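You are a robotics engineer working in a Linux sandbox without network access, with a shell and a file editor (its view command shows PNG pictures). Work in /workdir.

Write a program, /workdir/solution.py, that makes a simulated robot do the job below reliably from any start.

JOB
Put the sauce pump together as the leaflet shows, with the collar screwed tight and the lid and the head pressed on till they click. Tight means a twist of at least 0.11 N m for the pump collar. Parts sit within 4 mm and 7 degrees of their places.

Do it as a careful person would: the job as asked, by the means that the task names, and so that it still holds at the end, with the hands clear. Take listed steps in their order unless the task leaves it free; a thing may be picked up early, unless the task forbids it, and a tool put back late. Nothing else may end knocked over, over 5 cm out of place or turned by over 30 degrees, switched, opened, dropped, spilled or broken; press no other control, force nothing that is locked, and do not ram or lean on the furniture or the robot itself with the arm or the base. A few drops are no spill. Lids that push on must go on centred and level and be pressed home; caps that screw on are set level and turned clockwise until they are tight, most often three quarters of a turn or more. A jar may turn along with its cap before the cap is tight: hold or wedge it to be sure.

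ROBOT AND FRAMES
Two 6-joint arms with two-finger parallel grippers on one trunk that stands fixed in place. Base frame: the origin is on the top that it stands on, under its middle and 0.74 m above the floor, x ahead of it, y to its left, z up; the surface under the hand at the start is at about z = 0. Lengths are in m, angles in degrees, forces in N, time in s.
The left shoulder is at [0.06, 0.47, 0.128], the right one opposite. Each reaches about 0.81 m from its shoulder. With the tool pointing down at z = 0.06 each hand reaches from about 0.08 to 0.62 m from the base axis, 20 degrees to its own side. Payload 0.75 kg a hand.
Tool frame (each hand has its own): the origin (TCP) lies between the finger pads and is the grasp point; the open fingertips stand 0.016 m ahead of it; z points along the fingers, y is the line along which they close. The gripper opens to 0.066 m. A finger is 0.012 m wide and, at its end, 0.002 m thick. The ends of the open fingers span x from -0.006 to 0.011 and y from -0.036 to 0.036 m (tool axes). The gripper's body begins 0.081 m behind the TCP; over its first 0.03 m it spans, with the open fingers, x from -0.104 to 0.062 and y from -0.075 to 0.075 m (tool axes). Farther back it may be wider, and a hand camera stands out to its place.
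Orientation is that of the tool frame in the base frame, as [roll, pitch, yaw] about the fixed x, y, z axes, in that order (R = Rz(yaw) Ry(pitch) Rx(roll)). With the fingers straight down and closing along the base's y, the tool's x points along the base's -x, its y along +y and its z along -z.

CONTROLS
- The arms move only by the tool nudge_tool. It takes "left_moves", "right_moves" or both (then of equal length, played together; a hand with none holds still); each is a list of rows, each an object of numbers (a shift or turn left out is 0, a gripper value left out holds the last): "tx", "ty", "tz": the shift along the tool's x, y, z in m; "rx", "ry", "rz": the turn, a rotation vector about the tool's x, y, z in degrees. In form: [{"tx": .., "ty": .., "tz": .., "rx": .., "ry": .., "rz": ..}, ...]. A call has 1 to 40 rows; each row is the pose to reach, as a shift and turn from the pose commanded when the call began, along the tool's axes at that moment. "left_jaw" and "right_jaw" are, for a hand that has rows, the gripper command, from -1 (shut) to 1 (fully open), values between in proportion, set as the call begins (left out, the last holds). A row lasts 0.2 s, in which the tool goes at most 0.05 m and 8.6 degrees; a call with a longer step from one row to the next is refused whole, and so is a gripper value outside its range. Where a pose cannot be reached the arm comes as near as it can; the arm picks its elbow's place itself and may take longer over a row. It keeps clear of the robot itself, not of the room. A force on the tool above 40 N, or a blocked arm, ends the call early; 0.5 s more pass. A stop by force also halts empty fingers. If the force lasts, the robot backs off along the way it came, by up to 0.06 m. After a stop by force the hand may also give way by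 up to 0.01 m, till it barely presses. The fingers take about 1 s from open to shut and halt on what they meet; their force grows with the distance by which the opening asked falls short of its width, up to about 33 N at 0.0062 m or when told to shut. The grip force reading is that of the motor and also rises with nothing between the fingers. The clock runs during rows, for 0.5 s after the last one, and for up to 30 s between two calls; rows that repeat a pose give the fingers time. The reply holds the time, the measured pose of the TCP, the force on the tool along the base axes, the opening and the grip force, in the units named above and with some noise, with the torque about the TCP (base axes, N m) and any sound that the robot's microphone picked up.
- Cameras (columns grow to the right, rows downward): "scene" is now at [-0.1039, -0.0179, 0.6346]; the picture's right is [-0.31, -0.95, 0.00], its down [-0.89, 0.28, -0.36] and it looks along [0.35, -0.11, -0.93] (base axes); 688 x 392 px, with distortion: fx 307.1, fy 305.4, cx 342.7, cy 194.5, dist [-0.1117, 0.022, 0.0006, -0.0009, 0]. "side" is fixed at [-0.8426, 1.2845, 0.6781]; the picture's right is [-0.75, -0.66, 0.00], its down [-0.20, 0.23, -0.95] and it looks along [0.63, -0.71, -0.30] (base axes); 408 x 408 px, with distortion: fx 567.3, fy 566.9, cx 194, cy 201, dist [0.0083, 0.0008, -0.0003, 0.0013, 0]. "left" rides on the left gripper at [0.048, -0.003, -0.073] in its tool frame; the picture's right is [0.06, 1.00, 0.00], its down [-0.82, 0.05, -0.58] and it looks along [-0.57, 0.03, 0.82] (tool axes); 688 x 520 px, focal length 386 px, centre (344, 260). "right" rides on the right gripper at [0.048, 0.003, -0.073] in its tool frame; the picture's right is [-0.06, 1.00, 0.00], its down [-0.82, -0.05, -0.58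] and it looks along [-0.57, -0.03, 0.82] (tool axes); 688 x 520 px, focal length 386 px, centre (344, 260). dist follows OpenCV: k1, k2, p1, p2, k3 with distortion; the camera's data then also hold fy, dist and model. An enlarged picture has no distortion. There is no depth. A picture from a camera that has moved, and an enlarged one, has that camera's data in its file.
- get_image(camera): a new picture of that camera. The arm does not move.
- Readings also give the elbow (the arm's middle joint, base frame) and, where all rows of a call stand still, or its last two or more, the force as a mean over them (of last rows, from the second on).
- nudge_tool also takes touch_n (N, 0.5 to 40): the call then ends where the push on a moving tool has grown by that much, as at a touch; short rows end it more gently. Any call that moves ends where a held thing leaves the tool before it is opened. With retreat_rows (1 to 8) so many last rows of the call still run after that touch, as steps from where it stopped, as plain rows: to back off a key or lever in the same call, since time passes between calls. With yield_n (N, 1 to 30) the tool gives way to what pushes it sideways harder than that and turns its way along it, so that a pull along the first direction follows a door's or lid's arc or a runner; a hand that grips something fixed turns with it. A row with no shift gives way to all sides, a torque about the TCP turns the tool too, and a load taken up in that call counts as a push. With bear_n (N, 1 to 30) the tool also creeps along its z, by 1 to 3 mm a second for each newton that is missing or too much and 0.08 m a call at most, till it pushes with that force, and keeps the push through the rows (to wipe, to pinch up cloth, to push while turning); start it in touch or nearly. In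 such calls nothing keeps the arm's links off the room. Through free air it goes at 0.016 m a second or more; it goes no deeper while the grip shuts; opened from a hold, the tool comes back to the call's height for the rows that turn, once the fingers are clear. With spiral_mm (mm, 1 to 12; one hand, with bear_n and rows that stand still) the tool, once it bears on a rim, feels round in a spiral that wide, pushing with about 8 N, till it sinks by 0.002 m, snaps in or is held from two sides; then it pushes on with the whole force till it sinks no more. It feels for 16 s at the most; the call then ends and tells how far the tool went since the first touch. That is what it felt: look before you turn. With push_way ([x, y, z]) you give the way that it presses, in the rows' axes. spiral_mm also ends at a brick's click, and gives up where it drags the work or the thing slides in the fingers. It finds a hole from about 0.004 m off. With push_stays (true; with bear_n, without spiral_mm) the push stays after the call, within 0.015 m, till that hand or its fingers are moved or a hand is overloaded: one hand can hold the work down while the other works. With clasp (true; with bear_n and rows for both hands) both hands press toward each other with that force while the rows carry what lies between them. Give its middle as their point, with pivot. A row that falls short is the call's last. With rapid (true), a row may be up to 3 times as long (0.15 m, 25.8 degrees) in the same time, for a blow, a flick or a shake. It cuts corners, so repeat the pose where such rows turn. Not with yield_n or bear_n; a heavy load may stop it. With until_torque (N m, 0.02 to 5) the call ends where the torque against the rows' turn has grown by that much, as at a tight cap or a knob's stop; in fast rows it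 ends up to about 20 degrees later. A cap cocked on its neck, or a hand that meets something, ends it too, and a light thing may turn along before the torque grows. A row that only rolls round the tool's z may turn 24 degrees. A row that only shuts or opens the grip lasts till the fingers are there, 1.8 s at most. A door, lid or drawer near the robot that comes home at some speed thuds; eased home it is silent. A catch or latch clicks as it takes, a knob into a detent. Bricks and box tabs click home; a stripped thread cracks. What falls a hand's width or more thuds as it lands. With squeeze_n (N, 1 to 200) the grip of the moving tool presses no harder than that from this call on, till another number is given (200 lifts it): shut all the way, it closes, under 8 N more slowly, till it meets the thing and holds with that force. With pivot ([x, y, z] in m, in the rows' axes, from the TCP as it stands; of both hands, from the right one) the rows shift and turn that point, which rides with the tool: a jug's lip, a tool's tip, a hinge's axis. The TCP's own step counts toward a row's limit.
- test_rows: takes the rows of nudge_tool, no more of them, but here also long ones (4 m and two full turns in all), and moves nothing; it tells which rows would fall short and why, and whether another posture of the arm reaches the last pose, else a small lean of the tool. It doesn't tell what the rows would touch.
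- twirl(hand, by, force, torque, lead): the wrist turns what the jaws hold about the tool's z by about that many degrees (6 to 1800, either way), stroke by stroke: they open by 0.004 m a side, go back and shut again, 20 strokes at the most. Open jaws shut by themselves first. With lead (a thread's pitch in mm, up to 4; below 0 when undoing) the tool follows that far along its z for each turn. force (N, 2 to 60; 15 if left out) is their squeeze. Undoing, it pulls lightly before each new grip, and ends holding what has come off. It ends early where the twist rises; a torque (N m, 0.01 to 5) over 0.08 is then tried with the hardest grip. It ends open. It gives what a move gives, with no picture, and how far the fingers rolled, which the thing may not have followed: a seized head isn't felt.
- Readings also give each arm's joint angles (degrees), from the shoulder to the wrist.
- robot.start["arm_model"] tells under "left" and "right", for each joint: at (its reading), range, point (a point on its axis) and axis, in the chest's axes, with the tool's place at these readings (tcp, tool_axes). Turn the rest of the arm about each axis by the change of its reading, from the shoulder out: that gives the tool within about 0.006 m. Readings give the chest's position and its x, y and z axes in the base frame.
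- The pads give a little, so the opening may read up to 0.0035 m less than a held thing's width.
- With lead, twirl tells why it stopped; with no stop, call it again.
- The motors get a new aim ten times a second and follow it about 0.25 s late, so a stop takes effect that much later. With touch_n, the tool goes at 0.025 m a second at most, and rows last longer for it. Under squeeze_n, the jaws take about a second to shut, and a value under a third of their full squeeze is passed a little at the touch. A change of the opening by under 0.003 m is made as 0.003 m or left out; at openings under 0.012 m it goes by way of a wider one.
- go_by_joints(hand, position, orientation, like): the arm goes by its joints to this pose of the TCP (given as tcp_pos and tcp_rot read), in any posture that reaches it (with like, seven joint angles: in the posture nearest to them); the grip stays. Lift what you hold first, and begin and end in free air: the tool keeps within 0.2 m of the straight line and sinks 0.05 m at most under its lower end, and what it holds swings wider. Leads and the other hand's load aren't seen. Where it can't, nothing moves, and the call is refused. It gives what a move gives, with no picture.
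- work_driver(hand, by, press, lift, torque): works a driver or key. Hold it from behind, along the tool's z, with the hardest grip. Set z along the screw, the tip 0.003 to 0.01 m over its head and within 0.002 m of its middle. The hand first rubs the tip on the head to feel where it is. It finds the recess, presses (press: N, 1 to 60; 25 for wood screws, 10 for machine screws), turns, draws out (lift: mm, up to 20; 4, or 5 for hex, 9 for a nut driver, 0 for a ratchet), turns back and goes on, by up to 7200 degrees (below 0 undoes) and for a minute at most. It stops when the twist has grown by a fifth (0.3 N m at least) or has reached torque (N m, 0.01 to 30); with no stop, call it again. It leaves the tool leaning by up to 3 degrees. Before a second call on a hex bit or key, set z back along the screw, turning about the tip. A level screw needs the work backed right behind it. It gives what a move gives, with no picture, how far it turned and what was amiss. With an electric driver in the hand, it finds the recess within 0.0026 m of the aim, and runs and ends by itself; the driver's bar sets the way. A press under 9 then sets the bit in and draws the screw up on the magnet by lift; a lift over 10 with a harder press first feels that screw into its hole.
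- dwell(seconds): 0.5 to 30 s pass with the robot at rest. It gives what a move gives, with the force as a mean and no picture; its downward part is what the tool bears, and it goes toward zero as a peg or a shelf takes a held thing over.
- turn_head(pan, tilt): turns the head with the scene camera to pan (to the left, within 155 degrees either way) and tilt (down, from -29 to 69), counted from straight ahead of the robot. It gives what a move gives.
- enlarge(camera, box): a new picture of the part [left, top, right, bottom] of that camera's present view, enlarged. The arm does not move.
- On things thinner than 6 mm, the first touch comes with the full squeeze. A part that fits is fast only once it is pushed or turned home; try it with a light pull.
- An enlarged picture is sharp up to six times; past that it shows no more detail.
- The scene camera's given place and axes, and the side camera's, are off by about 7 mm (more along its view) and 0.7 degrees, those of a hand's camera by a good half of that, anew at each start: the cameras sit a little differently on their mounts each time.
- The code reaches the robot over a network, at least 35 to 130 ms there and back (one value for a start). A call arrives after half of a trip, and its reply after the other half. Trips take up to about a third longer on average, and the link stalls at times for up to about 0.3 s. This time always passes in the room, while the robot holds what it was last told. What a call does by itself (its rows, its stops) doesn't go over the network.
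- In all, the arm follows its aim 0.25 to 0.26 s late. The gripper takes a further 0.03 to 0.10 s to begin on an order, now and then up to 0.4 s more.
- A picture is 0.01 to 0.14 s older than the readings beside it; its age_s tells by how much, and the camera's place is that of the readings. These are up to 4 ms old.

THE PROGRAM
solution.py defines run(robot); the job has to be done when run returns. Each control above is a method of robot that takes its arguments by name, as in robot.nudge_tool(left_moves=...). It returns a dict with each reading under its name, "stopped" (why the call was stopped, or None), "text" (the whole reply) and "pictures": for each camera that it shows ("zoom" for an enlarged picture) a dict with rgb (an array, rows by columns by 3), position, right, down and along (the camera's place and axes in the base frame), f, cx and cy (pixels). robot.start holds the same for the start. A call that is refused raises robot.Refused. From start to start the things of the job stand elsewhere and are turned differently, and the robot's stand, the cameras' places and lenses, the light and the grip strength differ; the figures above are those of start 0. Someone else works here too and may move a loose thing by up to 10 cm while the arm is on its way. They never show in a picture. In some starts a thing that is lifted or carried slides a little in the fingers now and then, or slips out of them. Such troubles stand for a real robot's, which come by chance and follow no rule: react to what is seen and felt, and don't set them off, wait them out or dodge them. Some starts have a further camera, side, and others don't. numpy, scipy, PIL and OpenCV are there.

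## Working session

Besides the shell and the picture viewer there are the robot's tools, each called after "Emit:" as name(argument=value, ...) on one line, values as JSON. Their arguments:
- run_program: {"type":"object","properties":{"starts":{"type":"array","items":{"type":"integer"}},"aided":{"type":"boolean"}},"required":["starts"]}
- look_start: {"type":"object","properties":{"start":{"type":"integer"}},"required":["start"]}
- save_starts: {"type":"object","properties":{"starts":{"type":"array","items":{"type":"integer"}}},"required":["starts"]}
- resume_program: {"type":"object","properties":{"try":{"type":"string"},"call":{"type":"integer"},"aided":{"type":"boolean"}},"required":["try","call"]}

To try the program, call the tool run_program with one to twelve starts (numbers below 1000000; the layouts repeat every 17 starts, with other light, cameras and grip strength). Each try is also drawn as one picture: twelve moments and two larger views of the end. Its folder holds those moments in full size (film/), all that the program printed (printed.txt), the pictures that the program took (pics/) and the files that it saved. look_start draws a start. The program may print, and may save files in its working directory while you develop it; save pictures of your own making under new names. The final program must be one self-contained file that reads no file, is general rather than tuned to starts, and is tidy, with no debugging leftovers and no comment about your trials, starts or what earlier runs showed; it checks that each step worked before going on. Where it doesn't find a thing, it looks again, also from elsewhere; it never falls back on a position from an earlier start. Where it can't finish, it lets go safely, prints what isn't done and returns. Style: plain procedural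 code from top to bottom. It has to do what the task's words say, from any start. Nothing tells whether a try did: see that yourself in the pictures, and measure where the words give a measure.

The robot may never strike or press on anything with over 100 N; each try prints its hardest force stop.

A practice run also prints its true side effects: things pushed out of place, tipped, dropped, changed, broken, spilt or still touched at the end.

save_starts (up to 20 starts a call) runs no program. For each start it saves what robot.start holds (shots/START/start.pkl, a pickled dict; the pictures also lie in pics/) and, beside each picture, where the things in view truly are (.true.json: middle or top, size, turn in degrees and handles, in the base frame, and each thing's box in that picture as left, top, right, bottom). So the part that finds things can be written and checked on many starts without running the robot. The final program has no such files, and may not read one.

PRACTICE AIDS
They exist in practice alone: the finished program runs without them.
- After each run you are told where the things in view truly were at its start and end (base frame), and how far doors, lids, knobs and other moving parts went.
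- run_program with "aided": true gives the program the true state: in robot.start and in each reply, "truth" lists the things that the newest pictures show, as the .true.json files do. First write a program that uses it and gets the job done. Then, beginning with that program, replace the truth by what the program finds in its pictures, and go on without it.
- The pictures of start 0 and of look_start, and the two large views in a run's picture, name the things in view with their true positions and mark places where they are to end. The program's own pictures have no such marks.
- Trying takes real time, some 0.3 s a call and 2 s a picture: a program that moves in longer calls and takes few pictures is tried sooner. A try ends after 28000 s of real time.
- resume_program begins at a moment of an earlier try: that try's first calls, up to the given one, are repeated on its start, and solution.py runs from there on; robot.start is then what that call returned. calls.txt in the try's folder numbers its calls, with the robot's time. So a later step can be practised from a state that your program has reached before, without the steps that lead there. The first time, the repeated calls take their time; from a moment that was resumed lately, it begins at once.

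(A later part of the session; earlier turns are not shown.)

View /workdir/tmp/cat.jpg

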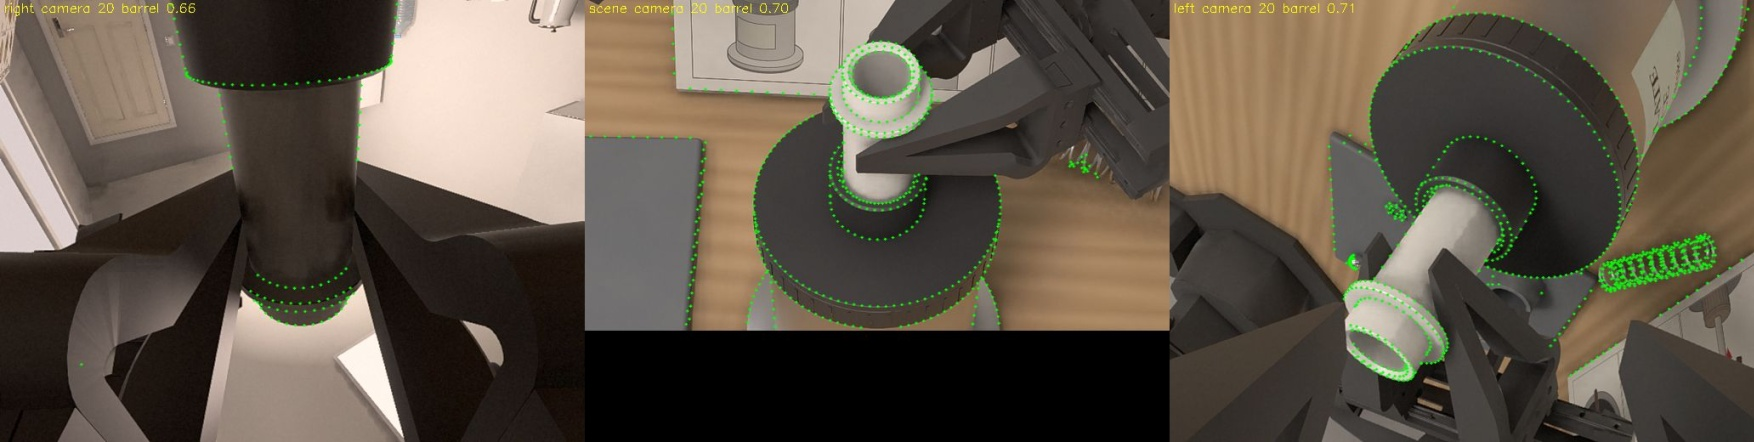

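```bash
cd /workdir; ls; wc -l src/*.py; cat src/80_take.py
```

```text
build.py
dev
keep
pics
runs
shots
solution.py
src
src_v20
src_v21
src_v24
src_v27
start0
tmp
   23 src/00_head.py
  223 src/10_geometry.py
   85 src/20_arm.py
  266 src/30_vision.py
  190 src/40_find.py
  175 src/50_motion.py
   93 src/55_paths.py
  246 src/60_look.py
  167 src/70_grasp.py
  157 src/80_take.py
  222 src/85_insert.py
   96 src/90_run.py
 1943 total
# ---------------------------------------------------------------- taking and letting go

def doubt_of(name):
    mm, degrees = IN_FINGERS if holder(name) else LOOSE
    return mm, 0 if name == 'ball' else np.maximum(degrees, 1.5 * (name == 'head'))


def grip_of(name):
    """The pose of the tool in the frame of the part that it holds."""
    return inv(world(name)) @ world(holder(name))


def is_over_pot(name):
    return norm((world(name)[:3, 3] - world('pot')[:3, 3])[:2]) < 0.04 and world(name)[2, 3] > 0.02


def leave(name):
    """Notes that a part is no longer held. Over the pot it is taken to be in its place till a look shows otherwise."""
    put(name, world(name), FITS[name][0] if is_over_pot(name) else None)


def sight(robot, hand, name, earlier=()):
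    """Makes sure of a part's pose with the camera of a hand that is near it, and gives that view."""
    views = [*earlier, *(look(robot, camera) for camera in dict.fromkeys([holder(name) or hand, hand]))]
    if observe(views, name, doubt_of(name))[name][-1] < SEEN:
        if not holder(name):
            forget(name)
        raise Setback(f'the {name} is not where it was')
    return keep(views[-1])


def find_in_fingers(views, name):
    """Searches for a held part, which may have swung about the line between the pads."""
    hand = holder(name)
    grip, start, options = hand + ' grip', world(hand + ' grip'), []
    for degrees in [0] if name == 'ball' else range(-90, 91, 10):
        put(grip, start @ pose(axes=spin(1, degrees * DEG)), hand)
        for mm, turn in ((4, 6), (2, 4)):
            quality = fit(views, [[name]], {grip: ((mm, 0.3, mm), (1, turn, 1))})[0]
        options.append((np.nansum(quality) - abs(degrees) / 600, world(grip)))
    put(grip, max(options, key=lambda option: option[0])[1], hand)


def close_on(robot, hand, name, index, view):
    """From the standoff, goes in to a grasp and shuts the fingers, which centre and square the part."""
    grasp, width, height, _ = (column[index] for column in grasps(name))
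    point = apply(inv(grasp), height * UP)
    set_jaws(robot, hand, opening(width))
    settle(robot, hand, world(name) @ grasp @ pose(-0.8 * STANDOFF * UP), point, tolerances(UP, 3, 3, 3))
    tool = world(name) @ grasp
    settle(robot, hand, tool, point, tolerances(tool[:3, 2], 2, 3, 2.5))
    sight(robot, hand, name, [view])
    tool = world(name) @ grasp
    if norm(miss(hand, tool, point)[:3]) < 0.009:
        settle(robot, hand, tool, point, tolerances(tool[:3, 2], 1, 1.5, 2.5))
    if norm(miss(hand, tool, point)[:3]) > 0.005:
        raise Setback(f'the fingers do not get to the {name}')
    set_jaws(robot, hand, 0, squeeze_n=12 if name == 'ball' else 200)
    if not -0.005 < ARMS[hand]['width'] - width < 0.003:
        raise Setback(f'the fingers did not close on the {name}')
    held = inv(world(hand)) @ world(name) @ pose(height * UP)
    put(hand + ' grip', world(hand) @ pose(held[:3, 3]), hand)
    put(name, world(name), hand + ' grip')
    squared = np.r_[0, -held[1, 3], 0, np.cross(held[:3, 2], held[:3, 2] * [1, 0, 1])]
    put(hand + ' grip', world(hand) @ shifted(pose(held[:3, 3]), squared), hand)


def lift(robot, name):
    """Raises a held part straight up till it is clear of what it stood on or in."""
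    hand, low = holder(name), apply(world(name), SKIN[name])[:, 2].min()
    top = max(apply(world(other), SKIN[other])[:, 2].max() for other in family('pot'))
    rise = top + 0.02 - low if is_over_pot(name) else STANDOFF + 0.01 - low
    if rise > 0.005:
        settle(robot, hand, pose(rise * UP) @ world(hand), 0 * UP, tolerances(UP, 6, 6, 5))


def let_go(robot, hand):
    """Opens the fingers a little and draws them back along their length."""
    set_jaws(robot, hand, ARMS[hand]['width'] + 0.009)
    drive(robot, hand, straight(hand, world(hand) @ pose(-STANDOFF * UP)), 0.012)


def take(robot, name):
    """Grips a part where it lies. The grasp is chosen anew after each look from close by."""
    hands = SIDE
    for looked in (False, True, True, True):
        hand, index = choose_grasp(name, hands)
        standoff = world(name) @ grasps(name)[0][index] @ pose(-STANDOFF * UP)
        gap = twist_between(world(hand), standoff)
        if looked and norm(gap[:3]) < 0.02 and norm(gap[3:]) < 10 * DEG:
            break
        travel(robot, hand, inverse(hand, standoff))
        view, hands = sight(robot, hand, name), [hand]
    TRIED.append(world(name) @ grasps(name)[0][index])
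    close_on(robot, hand, name, index, view)
    MISSED.pop(name, None)


def fetch(robot, name):
    take(robot, name)
    lift(robot, name)
    if name != 'ball':
        sight(robot, holder(name), name)


def hand_over(robot, name):
    """Passes a part to the other hand, which takes it so that it can be put in."""
    giver = holder(name)
    taker, plan = OTHER[giver], plan_handover(giver, name, grip_of(name), ARMS[giver]['width'])
    if not plan:
        set_down(robot, name)
        raise Setback(f'the {name} had to be taken anew')
    index, meeting = plan
    travel(robot, taker, parked(taker))
    travel(robot, giver, inverse(giver, meeting @ grip_of(name)))
    for distance in (2 * STANDOFF, STANDOFF):
        q = inverse(taker, world(name) @ grasps(name)[0][index] @ pose(-distance * UP))
        if joint_margin(q) > 0 or distance == STANDOFF:
            travel(robot, taker, q)
            view = sight(robot, taker, name)
    close_on(robot, taker, name, index, view)
    let_go(robot, giver)
    travel(robot, giver, parked(giver))
    sight(robot, taker, name)


def set_down(robot, name):
    """Lays a held part on an open spot of the table."""
    hand = holder(name)
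    poses = pose(RNG.uniform((0.1, -0.4, 0), (0.42, 0.4, 0), (1500, 3)), spin(2, RNG.uniform(0, 2 * np.pi, 1500)))
    resting = np.array([*resting_axes(name), world(name)[:3, :3]])
    poses = poses @ pose(axes=resting[RNG.integers(len(resting), size=1500)])
    poses[:, 2, 3] = 3 * MM - apply(poses, SKIN[name])[..., 2].min(1)
    tools = poses @ grip_of(name)
    cost, q = strain(hand, np.stack([pose(STANDOFF * UP) @ tools, tools, tools @ pose(-STANDOFF * UP)], 1))
    cost = cost - poses[:, 2, 2] + 0.1 / cdist(poses[:, :3, 3], [middle_of(other) for other in present([name])]).min(1)
    for i in np.argsort(cost)[:np.isfinite(cost).sum()]:
        flat = floor_distance(apply(poses[i], SKIN[name])).min() > 2.9 * MM
        if flat and clearance(hand, q[i], ARMS[hand]['width'] + 0.009).min() > 4 * MM and clearance(hand, q[i, :1], FULL_WIDTH) > 0.025:
            travel(robot, hand, q[i, 0])
            observe([look(robot, hand)], name, doubt_of(name))
            settle(robot, hand, poses[i] @ grip_of(name), 0 * UP, tolerances(UP, 5, 2, 4))
            leave(name)
            return let_go(robot, hand)
    raise Setback(f'there is no room to put the {name} down')


def make_room(robot, name):
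    """If a part is hemmed in, moves the nearest loose one away."""
    gaps = [(thing_distance(other, apply(inv(world(other)), middle_of(name)[None]))[0] - SIZE[name], other)
            for other in present([name]) if other in FITS and not FRAMES[other][0]]
    gap, nearest = min(gaps, default=(np.inf, None))
    if gap < 0.04 and sum(np.isfinite(picking_costs(hand, name)).sum() for hand in SIDE) < 30:
        fetch(robot, nearest)
        set_down(robot, nearest)
```

```bash
cd /workdir; cat src/85_insert.py src/90_run.py
```

```text
# ---------------------------------------------------------------- putting in

GAP = 5 * MM  # at which a part is lined up above its place
TIGHT_HEIGHT = 26.3 * MM  # of the screwed collar above the lid
WRIST_FRICTION = 0.16  # N m
TWIST = 0.22  # N m, twice what is asked for


def mouth_of(name):
    return apply(world(FITS[name][0]), FITS[name][1] * MM * UP)


def views_of_mouth(robot, name, cameras):
    return [look(robot, camera, mouth_of(name), 0.09 if name == 'lid' else 0.06) for camera in cameras]


def post_viewer(robot, hand, name):
    """Sets a free hand to watch the place of a part from the side, or parks it; gives a list with its camera, or none."""
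    place = mouth_of(name) + GAP * UP
    ahead = unit((place - world('scene camera')[:3, 3]) * [1, 1, 0])
    if post_camera(robot, hand, place, (0.19, 0.24, 0.3), (15, 25, 35),
                   lambda eyes: 0.8 * np.abs(unit(eyes - place) @ ahead) + 4 * norm(eyes - place, axis=1).clip(0.24)):
        return [hand]
    travel(robot, hand, parked(hand))
    return []


def watch(robot, name, cameras):
    """Brings the poses of a held part and of its place up to date."""
    guide = FITS[name][0]
    wobble = {} if guide == 'pot' else {guide: ((0.5, 0.5, 0.7), (0.3, 0.3, 0))}
    shown = observe(views_of_mouth(robot, name, cameras), name, doubt_of(name), wobble)
    if shown[name].max() < SEEN:
        raise Setback(f'the {name} is not seen in the fingers')
    if shown['pot'].max() < WELL_SEEN:
        raise Setback('the pot is not where it was')


def aim(name, turn, depth):
    """The pose of the tool for a depth of the held part, and the part's nose in the tool's frame."""
    upright = inv(turn @ grip_of(name))
    return seat(name, depth) @ inv(upright), apply(upright, FITS[name][2] * MM * UP)


def line_up(robot, name, turn, cameras):
    """Brings the nose of a held part exactly over its place, looking again after each move."""
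    hand = holder(name)
    for _ in range(8):
        watch(robot, name, cameras)
        error = miss(hand, *aim(name, turn, -GAP))
        if norm(error[:2]) < 1.1 * MM and abs(error[2]) < 3.5 * MM and norm(error[3:]) < 2.2 * DEG:
            return
        if error[2] < -0.012:
            settle(robot, hand, *aim(name, turn, -GAP - 0.007), tolerances(UP, 2, 3, 2))
        else:
            settle(robot, hand, *aim(name, turn, -GAP), tolerances(UP, 0.7, 2.5, 2))
    raise Setback(f'the {name} could not be lined up')


def sink(robot, name, turn, depth):
    """Lowers a held part and tells whether it got to the depth. The arm is soft, so a part that catches is not pushed hard."""
    hand, (tool, nose) = holder(name), aim(name, turn, depth)
    if miss(hand, tool, nose)[2] < -0.016:
        drive(robot, hand, straight(hand, tool), 0.005)
    for most in (0.016, 0.005):
        short = -miss(hand, tool, nose)[2]
        if short > 0.003:
            near = pose(max(short - most, 0) * UP) @ tool
            drive(robot, hand, [trim(hand, near, nose, tolerances(UP, 0.4, 2, 2))[0]], 0.006)
    return miss(hand, tool, nose)[2] > -0.0045


def press(robot, name):
    """Pushes a held part straight down, ever harder, till it clicks."""
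    hand = holder(name)
    start = world(hand)
    for push in np.arange(6, 46, 2.5):
        tool = pose(np.r_[start[:2, 3], world(hand)[2, 3]], start[:3, :3])
        if name in CLICKED or drive(robot, hand, [inverse(hand, tool)], push=push, free=False)[hand + '_ft_force'][2] > 33:
            break
    drive(robot, hand, [ARMS[hand]['q']], free=False)


def bring(robot, name):
    """Takes a held part to above its place, by way of the other hand if need be; gives the turn in which it goes in."""
    for _ in range(2):
        hand = holder(name)
        cost = placings(hand, name, grip_of(name), ARMS[hand]['width'])
        if np.isfinite(cost.min()):
            turn = turns(name)[cost.argmin()]
            travel(robot, hand, inverse(hand, aim(name, turn, hover_depth(name))[0]))
            return turn
        hand_over(robot, name)
    raise Setback(f'the {name} cannot be put in as it is held')


def insert(robot, name):
    """Lines a held part up with its place, lowers it and lets go."""
    turn, hand = bring(robot, name), holder(name)
    cameras = [hand, 'scene', *post_viewer(robot, OTHER[hand], name)]
    for _ in range(5):
        line_up(robot, name, turn, cameras)
        last = release_depth(name, turn @ grip_of(name), ARMS[hand]['width'])
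        if sink(robot, name, turn, min(7 * MM, last)):
            break
    else:
        raise Setback(f'the {name} does not go in')
    if name in PRESSED:
        press(robot, name)
    elif last > 10 * MM:
        for depth in np.linspace(7 * MM, last, 2 + int(last / 0.026))[1:]:
            watch(robot, name, cameras)
            if not sink(robot, name, turn, depth) and depth < last:
                raise Setback(f'the {name} sticks')
    leave(name)
    let_go(robot, hand)


def point_spout(robot):
    """Takes the head where it sits and, without lifting it, turns its spout over the label."""
    take(robot, 'head')
    hand = holder('head')
    settle(robot, hand, pose(world('head')[:3, 3], world('pot')[:3, :3]) @ grip_of('head'), 0 * UP, tolerances(UP, 4, 4, 1.5))
    leave('head')
    let_go(robot, hand)


def shows_in_bore(robot, name):
    """Looks straight down the barrel. Its bottom is dark; the ball covers a third of it, the spring most of the rest."""
    hand = min(SIDE, key=lambda hand: norm(shoulder_of(hand) - mouth_of(name)))
    travel(robot, OTHER[hand], parked(OTHER[hand]))
    posted = post_camera(robot, hand, mouth_of(name), (0.125, 0.14, 0.16), (90,))
    for _ in range(5 * posted):
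        if observe([look(robot, hand)], 'pot', SHIFTED)['pot'][0] < SEEN:
            raise Setback('the pot is not where it was')
        above = world(hand + ' camera')[:3, 3] - mouth_of(name)
        if norm(above[:2]) < 0.005:
            view = look(robot, hand, mouth_of(name), 0.02)
            disc = np.c_[tuple(grid(*[np.linspace(-9.5, 9.5, 96) * MM] * 2, 0))]
            column, row = project(view, mouth_of(name) + disc[norm(disc, axis=1) < 9.5 * MM]).round().astype(int).T
            light = cv2.GaussianBlur(view['rgb'][:, :, 1], (0, 0), 1.5)[row, column]
            dark = (light < 0.62 * np.median(light)).mean() * (9.5 / 11 * (1 + 0.115 / above[2])) ** 2
            return dark < (0.83 if name == 'ball' else 0.42)
        eye = FRAMES[hand + ' camera'][1][:3, 3]
        settle(robot, hand, pose(-above * [1, 1, 0]) @ world(hand), eye, tolerances(UP, 2, 5, 4))
    raise Setback('there is no view down the barrel')


def shows_at_mouth(robot, name):
    """Looks for a part from all sides, in its place and then where it was let go."""
    hands = sorted(SIDE, key=lambda hand: -norm(world(hand)[:3, 3] - mouth_of(name)))
    views = views_of_mouth(robot, name, ['scene'] + [camera for hand in hands for camera in post_viewer(robot, hand, name)])
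    for start in (seat(name, FITS[name][3] * MM), world(name)):
        put(name, start, FITS[name][0])
        shown = observe(views, name, ((1, 1, 2.5), 1.2))
        if shown['pot'].max() < WELL_SEEN:
            raise Setback('the pot is not where it was')
        if shown[name].max() > WELL_SEEN and np.median(shown[name]) > SEEN:
            return True
    return False


def is_seated(robot, name):
    """Looks whether a part that was let go over the pot sits in its place. If not, it is a loose thing again."""
    guide, _, _, way = FITS[name]
    inside = name in ('ball', 'spring')
    if inside:
        put(name, seat(name, way * MM), guide)
    shown = shows_in_bore(robot, name) if inside else shows_at_mouth(robot, name)
    off = twist_between(seat(name, way * MM), world(name))
    near = shown and norm(off[:2]) < 5 * MM and abs(off[2]) < 2.5 * MM and lean(world(name)) < 5 * DEG
    if name in PRESSED and name in CLICKED:
        return near and (name == 'lid' or abs(off[5]) < 4 * DEG)
    if near and name not in PRESSED:
        put(name, world(name), 'lid' if name == 'collar' else guide)
        return True
    put(name, world(name))
    if not shown:
        del FRAMES[name]
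    return False


def screw_collar(robot):
    """Takes the collar from straight above and turns it clockwise, stroke by stroke, till it is tight."""
    tools = world('lid') @ pose(0.06 * UP) @ pose(axes=spin(2, np.arange(0, 360, 10) * DEG) @ spin(1, np.pi))
    options = []
    for hand in SIDE:
        cost, q = strain(hand, np.stack([tools @ pose(-STANDOFF * UP), tools], 1))
        options += [(cost[i] + abs(q[i, 0, 5] + 50 * DEG), hand, i) for i in np.nonzero(np.isfinite(cost))[0]]
    if not options:
        raise Setback('the collar is out of reach')
    _, hand, i = min(options)
    travel(robot, OTHER[hand], parked(OTHER[hand]))
    set_jaws(robot, hand, FULL_WIDTH)
    travel(robot, hand, inverse(hand, tools[i] @ pose(-STANDOFF * UP)))
    tight = False
    for _ in range(16):
        for _ in range(2):
            views = [look(robot, hand), look(robot, 'scene', mouth_of('barrel'), 0.09)]
            if observe(views, 'collar', ((0.3, 0.3, 1), (0.5, 0.5, 0)))['collar'].max() < SEEN:
                raise Setback('the collar is not where it was')
            tool = pose(apply(world('lid'), 0.06 * UP), tools[i, :3, :3])
            near = norm(miss(hand, tool, 0 * UP)[:3]) < 0.008
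            if not tight:
                settle(robot, hand, tool, 0 * UP, tolerances(UP, 1.5 if near else 2.5, 3, 2))
            if near:
                break
        height = world('collar')[2, 3] - world('lid')[2, 3]
        if tight and height < TIGHT_HEIGHT + 1.5 * MM:
            return let_go(robot, hand)
        start = ARMS[hand]['q'][5]
        set_jaws(robot, hand, 0, squeeze_n=200)
        drive(robot, hand, [ARMS[hand]['q']], push=6, free=False)
        tight = bool(roll(robot, hand, 98, 2.5, until_torque=0.15)['stopped'])
        if tight:
            tight = any(roll(robot, hand, 0.7, 1)[hand + '_moment'][2] > WRIST_FRICTION + TWIST for _ in range(12))
        drive(robot, hand, [ARMS[hand]['q']], free=False)
        set_jaws(robot, hand, 0.06)
        roll(robot, hand, (start - ARMS[hand]['q'][5]) / DEG, 12)
    raise Setback('the collar does not get tight')


# ---------------------------------------------------------------- the job

ATTEMPTS = 10


def get_bearings(robot):
    """Finds all things, and shows the pot to each hand's camera to learn the errors of that arm."""
    for hand in SIDE:
        drive(robot, hand, [parked(hand)])
    survey(robot)
    for hand in SIDE:
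        post_camera(robot, hand, apply(world('pot'), 0.06 * UP), (0.33,), (45, 55, 65))
        observe([look(robot, hand)], 'pot', SHIFTED)


def install(robot, name):
    """One go at a part, from wherever it now is."""
    survey(robot)
    if any(holder(other) for other in FITS if other != name):
        clear_away(robot)
    if name not in family('pot'):
        if name == 'head':
            read_label(robot)
        if name not in FRAMES:
            hunt(robot, name)
        if name in MISSED and not holder(name):
            make_room(robot, name)
        if not holder(name):
            fetch(robot, name)
        insert(robot, name)
    elif name == 'head' and name in CLICKED and not is_seated(robot, name):
        park(robot)
        point_spout(robot)
    if not is_seated(robot, name):
        raise Setback(f'the {name} does not sit in its place')


def tighten(robot):
    survey(robot)
    screw_collar(robot)


def recover(robot):
    """After a setback: feels what each hand still holds, and takes the hands out of tight places."""
    note(robot.dwell(seconds=1.5))
    for hand in SIDE:
        for name in family(hand):
            if ARMS[hand]['width'] < 0.005 or name in CLICKED:
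                leave(name)
                if not is_over_pot(name):
                    del FRAMES[name]
    for hand in sorted(SIDE, key=lambda hand: len(family(hand))):
        for name in family(hand):
            find_in_fingers([look(robot, hand), look(robot, 'scene', middle_of(name), 0.1)], name)
            lift(robot, name)
        if not family(hand) and clearance(hand, ARMS[hand]['q'][None], ARMS[hand]['width'])[0] < 0.012:
            let_go(robot, hand)


def attempt(robot, step, *arguments):
    """Tells whether a step ran to its end. A refused call or a fit that breaks down is a setback like any other."""
    try:
        step(robot, *arguments)
    except (Setback, robot.Refused, ValueError, LookupError, cv2.error) as trouble:
        print(f'Setback: {trouble}')
        return False
    return True


def persist(robot, step, *arguments):
    """Tries a step till it has worked, now and then with empty hands; tells whether it did."""
    for count in range(1, ATTEMPTS + 1):
        if attempt(robot, step, *arguments):
            return True
        attempt(robot, recover)
        if count % 3 == 0:
            attempt(robot, clear_away)
    return False


def clear_away(robot):
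    """Puts down whatever is still held and takes both hands away from the work."""
    for hand in SIDE:
        for name in family(hand):
            set_down(robot, name)
    park(robot)


def run(robot):
    get_ready(robot)
    steps = [('finding the things', get_bearings)] + [(f'putting in the {name}', install, name) for name in FITS]
    steps.insert(-1, ('tightening the collar', tighten))
    while steps and persist(robot, *steps[0][1:]):
        steps.pop(0)
    persist(robot, clear_away)
    print('Not done: ' + ', '.join(step[0] for step in steps) if steps else 'The sauce pump is put together.')
```

```bash
cd /workdir; cat src/00_head.py src/10_geometry.py src/20_arm.py
```

```text
"""Puts the sauce pump together: lid, barrel, ball, spring, plunger, collar, head.

Every thing has a shape model whose edges are fitted to the pictures. The fitted poses give the grasps,
the obstacles for the arms and the corrections with which a held part is lined up with its place.
Lengths are in metres and angles in radians, except in tables marked mm or degrees.
"""
import cv2
import numpy as np
from numpy.linalg import inv, norm
from scipy.sparse.csgraph import dijkstra
from scipy.spatial.distance import cdist
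from scipy.spatial.transform import Rotation

MM = 0.001
DEG = np.pi / 180
UP = np.array([0.0, 0.0, 1.0])
RNG = np.random.default_rng(0)


class Setback(Exception):
    """A step did not work out and has to be begun again."""


# ---------------------------------------------------------------- poses

FRAMES = {'coil': (None, np.eye(4))}  # name -> (name of the parent or None, pose in the parent)


def pose(place=(0, 0, 0), axes=np.eye(3)):
    place, axes = np.asarray(place, float), np.asarray(axes, float)
    T = np.zeros(np.broadcast_shapes(place.shape[:-1], axes.shape[:-2]) + (4, 4))
    T[..., :3, :3], T[..., :3, 3], T[..., 3, 3] = axes, place, 1
    return T


def spin(axis, angle):
    """Rotations about the x (0), y (1) or z (2) axis."""
    R = np.zeros(np.shape(angle) + (3, 3))
    i, j = (axis + 1) % 3, (axis + 2) % 3
    R[..., axis, axis] = 1
    R[..., i, i] = R[..., j, j] = np.cos(angle)
    R[..., j, i], R[..., i, j] = np.sin(angle), -np.sin(angle)
    return R


def apply(T, points):
    points = np.asarray(points, float)
    return points @ np.swapaxes(T[..., :3, :3], -1, -2) + (T[..., None, :3, 3] if points.ndim > 1 else T[..., :3, 3])


def unit(v):
    return v / (norm(v, axis=-1, keepdims=True) + 1e-12)


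def shifted(T, twist):
    return pose(T[:3, 3] + twist[:3], Rotation.from_rotvec(twist[3:]).as_matrix() @ T[:3, :3])


def twist_between(A, B):
    return np.r_[B[:3, 3] - A[:3, 3], Rotation.from_matrix(B[:3, :3] @ A[:3, :3].T).as_rotvec()]


def lean(T):
    return np.arccos(np.clip(T[2, 2], -1, 1))


def grid(*axes):
    return [a.ravel() for a in np.meshgrid(*axes, indexing='ij')]


def world(name):
    return np.eye(4) if name is None else world(FRAMES[name][0]) @ FRAMES[name][1]


def put(name, T, parent=None):
    FRAMES[name] = parent, inv(world(parent)) @ T


def ancestry(name):
    return [] if name is None else [name] + ancestry(FRAMES[name][0])


# ---------------------------------------------------------------- shapes

def turned(*profile, at=(0, 0, 0)):
    """A solid of revolution from its outline in (radius, height), in mm."""
    return np.array(at) * MM, np.array(profile) * MM


def cup(outer, inner, height, at):
    return turned((0, 0), (outer, 0), (outer, height), (inner, height), (inner, 0.5), (0, 0.5), at=at)


def peg(radius, height, at):
    return turned((0, 0), (radius, 0), (radius, height - 1), (radius - 1, height), (0, height), at=at)


SOLIDS = {
    'pot': [turned((0, 0), (62.1, 0), (62.1, 12), (48, 18), (48, 118), (45, 118), (45, 18.6), (0, 18.6))],
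    'lid': [turned((15, 14), (49, 14), (49, 0), (52.5, 0), (52.5, 18.2), (20, 18.2), (20, 40), (16.8, 40),
                   (15.3, 38), (15, 14))],
    'barrel': [turned((0, 0), (12, 0), (14.6, 3), (14.6, 115.7), (19.5, 115.7), (19.5, 118.6), (14.5, 118.6),
                      (14.5, 130.3), (12.2, 130.3), (11, 128.8), (11, 5), (0, 5))],
    'ball': [turned(*[(6.5 * np.sin(a), -6.5 * np.cos(a)) for a in np.linspace(0, np.pi, 7)])],
    'spring': [turned((0, 0), (10.2, 0), (10.2, 75), (0, 75))],
    'plunger': [turned((0, 0), (8.8, 0), (10.5, 1.5), (10.5, 24.7), (8.8, 26.2), (6, 26.2), (6, 98.6), (4.6, 100),
                       (0, 100))],
    'collar': [turned((6.75, 32), (20.5, 32), (20.5, 0), (24.8, 0), (24.8, 34), (22.8, 36), (6.75, 36), (6.75, 32))],
    'head': [turned((0, 14), (6.5, 14), (6.5, 0), (10.8, 0), (10.8, 15.8), (19, 15.8), (19, 28), (15, 31), (0, 31))],
    'works board': [cup(19.5, 15.5, 25.8, (60, 40.3, 8)), peg(7, 26.5, (60, -40, 8)), cup(8.5, 5.5, 3, (-50, 40, 8)),
                    cup(15.7, 12.5, 18.8, (-50, -40.3, 8))],
    'cap board': [peg(5.3, 10, (-45, -42, 8))],
    'pole': [turned((0, -20), (57, -20), (57, 25), (28, 60), (24, 520), (0, 520))],
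    'left base': [turned((0, 0), (112, 0), (112, 25), (75, 40), (75, 150), (0, 150))],
    'right base': [turned((0, 0), (112, 0), (112, 25), (75, 40), (75, 150), (0, 150))],
}
BOXES = {  # lowest and highest corner
    'works board': np.array([(-110, -80, 0), (110, 80, 8)]) * MM,
    'cap board': np.array([(-125, -80, 0), (125, 80, 8)]) * MM,
    'leaflet': np.array([(0, -210, 0), (2, 210, 297)]) * MM,
}
BOARDS = ('works board', 'cap board')
FIXED = ('pole', 'left base', 'right base')
SHAPES = list({**SOLIDS, **BOXES})
SPOUT = np.c_[np.interp(np.arange(11), [0, 8, 10], [21, 57.6, 63.9]), np.zeros(11),
              np.interp(np.arange(11), [0, 8, 10], [21.9, 20.9, 9])] * MM
SPOUT_RADIUS = 4.4 * MM
COIL = np.linspace(-5.5, 5.5, 11 * 14)
HELIX = np.c_[9.45 * np.cos(2 * np.pi * COIL), 9.45 * np.sin(2 * np.pi * COIL),
              np.interp(COIL, [-5.5, -4.5, 4.5, 5.5], [1.1, 2.6, 72.4, 73.9])] * MM


def skin(name):
    """Points that cover the outside of a thing."""
    if name in BOXES:
        return np.c_[tuple(grid(*[np.linspace(a, b, 2 + int((b - a) / 0.04)) for a, b in BOXES[name].T]))]
    points = [SPOUT] if name == 'head' else []
    at, profile = SOLIDS[name][0]
    for a, b in zip(profile, profile[1:]):
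        for r, z in np.linspace(a, b, 2 + int(norm(b - a) / 0.02)) if b[1] > a[1] else ():
            angle = np.linspace(0, 2 * np.pi, 6 + int(r / 0.004), endpoint=False)
            points.append(np.c_[r * np.cos(angle), r * np.sin(angle), np.full(len(angle), z)])
    return np.vstack(points)


SKIN = {name: skin(name) for name in SHAPES}
MIDDLE = {name: (SKIN[name].min(0) + SKIN[name].max(0)) / 2 for name in SHAPES}
SIZE = {name: norm(SKIN[name] - MIDDLE[name], axis=1).max() for name in SHAPES}


def present(skip=()):
    return [name for name in SHAPES if name in FRAMES and name not in skip]


def middle_of(name):
    return apply(world(name), MIDDLE[name])


def family(name):
    """The things that a frame carries, with itself if it is a thing."""
    return [other for other in present() if name in ancestry(other)]


def solid_distance(profile, P):
    """Signed distance of points from a solid of revolution."""
    a, d = profile[:-1], np.diff(profile, axis=0)
    r, z = np.hypot(P[:, :1], P[:, 1:2]) - a[:, 0], P[:, 2:] - a[:, 1]
    t = np.clip((r * d[:, 0] + z * d[:, 1]) / (d * d).sum(1), 0, 1)
    crossed = ((z >= 0) != (z >= d[:, 1])) & (r < z * d[:, 0] / (d[:, 1] + 1e-12))
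    return np.hypot(r - t * d[:, 0], z - t * d[:, 1]).min(1) * (1 - 2 * (crossed.sum(1) % 2))


def thing_distance(name, P):
    """Signed distance of points from a thing, both in its own frame; the slab of a board is left out."""
    distance = np.full(len(P), 1.0)
    for at, profile in SOLIDS.get(name, ()):
        distance = np.minimum(distance, solid_distance(profile, P - at))
    if name == 'head':
        distance = np.minimum(distance, cdist(P, SPOUT).min(1) - SPOUT_RADIUS)
    return box_distance(BOXES[name], P) if name == 'leaflet' else distance


def box_distance(box, P):
    out = np.maximum(box[0] - P, P - box[1])
    return norm(out.clip(0), axis=-1) + out.max(-1).clip(None, 0)


def floor_distance(P):
    """Distance of points from the table and the boards on it."""
    distance = P[..., 2]
    for name in set(BOARDS) & set(FRAMES):
        distance = np.minimum(distance, box_distance(BOXES[name], apply(inv(world(name)), P)))
    return distance


def solid_hides(profile, P, eye):
    (r0, z0), (r1, z1) = profile[:-1].T, profile[1:].T
    flat, d = np.abs(z1 - z0) < 1e-6, eye - P
    with np.errstate(all='ignore'):
        t = (z0 - P[:, 2:]) / d[:, 2:]
        r = np.hypot(P[:, :1] + t * d[:, :1], P[:, 1:2] + t * d[:, 1:2])
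        hit = flat & (t > 1e-4) & (t < 1) & ((r - r0) * (r - r1) < 0)
        slope = (r1 - r0) / (z1 - z0)
        m, n = r0 + slope * (P[:, 2:] - z0), slope * d[:, 2:]
        a, b, c = ((u[:, :2] * v[:, :2]).sum(1, keepdims=True) - w for u, v, w in
                   ((d, d, n * n), (P, d, m * n), (P, P, m * m)))
        for sign in (1, -1):
            t = (sign * np.sqrt(b * b - a * c) - b) / a
            z = P[:, 2:] + t * d[:, 2:]
            hit |= ~flat & (t > 1e-4) & (t < 1) & ((z - z0) * (z - z1) < 0)
    return hit.any(1)


def box_hides(box, P, eye):
    t = (box[:, None] - P) / (eye - P + 1e-12)
    return t.min(0).max(1).clip(0) < t.max(0).min(1).clip(None, 1)


def line_distance(centres, P, eye):
    """Distance of each centre (last axis) from the lines between the points and the eye."""
    d, c = P - eye, centres - eye
    length2, dot = (d * d).sum(-1)[..., None], d @ np.swapaxes(c, -1, -2)
    t = np.clip(dot / length2, 0, 1)
    return np.sqrt(np.abs((c * c).sum(-1)[..., None, :] - 2 * t * dot + t * t * length2))


def hidden(P, eye, skip=(), arms=None):
    """Which points a thing or an arm hides from the eye; by default the arms are taken as they are now."""
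    out = np.zeros(len(P), bool)
    for name in present(skip):
        T = world(name)
        near = ~out & (line_distance(apply(T, MIDDLE[name][None]), P, eye)[:, 0] < SIZE[name] + 0.005)
        if near.any():
            local, source = apply(inv(T), P[near]), apply(inv(T), eye)
            hits = [solid_hides(profile, local - at, source - at) for at, profile in SOLIDS.get(name, ())]
            if name in BOXES:
                hits.append(box_hides(BOXES[name], local, source))
            if name == 'head':
                hits.append((line_distance(SPOUT, local, source) < SPOUT_RADIUS).any(1))
            out[near] = np.any(hits, 0)
    for centres, radii in arms or [arm_now(hand) for hand in ARMS if hand not in skip]:
        radii = np.where(norm(centres - eye, axis=1) < radii + 0.012, 0, radii + 0.0015)
        out[~out] = (line_distance(centres, P[~out], eye) < radii).any(1)
    return out


# ---------------------------------------------------------------- arm model

SIDE = {'left': 1, 'right': -1}
OTHER = {'left': 'right', 'right': 'left'}
LOWEST = np.array([-150, -60, 29, -168, 20, -168]) * DEG
HIGHEST = np.array([150, 66, 165, 168, 122, 168]) * DEG
FULL_WIDTH = 0.066
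ARMS = {}  # hand -> joints, opening, and what is known of the errors of its readings


def finger_spheres():
    """Spheres that fill a finger, which widens from its tip, and the ridge along its outer side."""
    rows = []
    for z in (13.5, 9.5, 5, 0, -5.5, -12, -19, -27, -36, -48, -66):
        back, radius = min(15.7 - z, 70), max(2.3, 4.1 - 0.2 * z)
        rows += [(x, radius, z, radius) for x in np.linspace(radius - 1.5 - 0.22 * back, 9.5 + 0.25 * back - radius, 3)]
    rows += [(-0.3 * back, 1 + 0.36 * back, 15.7 - back, 1 + 0.09 * back) for back in (20, 26, 33, 41, 50, 60, 70)]
    return np.array(rows) * MM


FINGER = finger_spheres()
PALM = np.array([(x, y, -91, 22) for x in (-12, 12) for y in (-58, -29, 0, 29, 58)] +
                [(-80, 0, -116, 32), (-45, 0, -115, 20), (51, 0, -76, 15), (0, 0, -125, 36), (0, 0, -162, 36)]) * MM
FINGER_COUNT = 2 * len(FINGER)


def shoulder_of(hand):
    return [0.06, 0.47 * SIDE[hand], 0.128] + ARMS[hand]['errors'][6:9]


def links(hand, q):
    """The bend of the upper arm, the elbow, the wrist and the pose of the tool."""
    upper = spin(2, q[..., 0]) @ spin(1, q[..., 1])
    lower = upper @ spin(1, q[..., 2])
    axes = lower @ spin(2, q[..., 3]) @ spin(1, q[..., 4]) @ spin(2, q[..., 5])
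    bend = shoulder_of(hand) + 0.3 * upper[..., 2]
    elbow = bend + 0.06 * upper[..., 0]
    wrist = elbow + 0.3 * lower[..., 2]
    return bend, elbow, wrist, pose(wrist + 0.2 * axes[..., 2], axes)


def forward(hand, q):
    return links(hand, np.asarray(q))[3]


def inverse(hand, T):
    """The joints for poses of the tool, with the elbow up and the wrist unflipped; past their range if out of reach."""
    d = T[..., :3, 3] - 0.2 * T[..., :3, 2] - shoulder_of(hand)
    span, upper = norm(d, axis=-1), np.hypot(0.06, 0.3)
    waist, slope = np.arctan2(d[..., 1], d[..., 0]), np.arccos(d[..., 2] / span)
    shoulder = slope - np.arccos(np.clip((upper ** 2 + span ** 2 - 0.09) / (2 * upper * span), -1, 1)) - np.arctan2(0.06, 0.3)
    forearm = slope + np.arccos(np.clip((0.09 + span ** 2 - upper ** 2) / (0.6 * span), -1, 1))
    M = np.swapaxes(spin(2, waist) @ spin(1, forearm), -1, -2) @ T[..., :3, :3]
    return np.stack([waist, shoulder, forearm - shoulder, np.arctan2(M[..., 1, 2], M[..., 0, 2]),
                     np.arccos(M[..., 2, 2].clip(-1, 1)), np.arctan2(M[..., 2, 1], -M[..., 2, 0])], -1)


def jacobian(hand, q):
    T = forward(hand, q)
    return np.array([twist_between(T, forward(hand, q + 1e-6 * e)) for e in np.eye(6)]).T / 1e-6


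def joint_margin(q):
    return np.minimum(q - LOWEST, HIGHEST - q).min(-1)


def hand_spheres(width):
    finger = FINGER + [0, width / 2, 0, 0]
    return np.vstack([finger, finger * [1, -1, 1, 1], PALM])


def arm_spheres(hand, q, width, tool=None):
    """Centres and radii of spheres that fill the fingers, the palm and the links, in that order."""
    bend, elbow, wrist, T = links(hand, q)
    own = hand_spheres(width)
    forearm = [elbow + t * (wrist - elbow) for t in np.linspace(0, 1, 7)]
    upper = [bend + t * (shoulder_of(hand) - bend) for t in (0, 0.2, 0.4)]
    centres = np.concatenate([apply(T if tool is None else tool, own[:, :3]), np.stack(forearm + upper, -2)], -2)
    return centres, np.r_[own[:, 3], np.full(7, 0.045), np.full(3, 0.03)]


def arm_now(hand):
    return arm_spheres(hand, ARMS[hand]['q'], ARMS[hand]['width'], world(hand))
```

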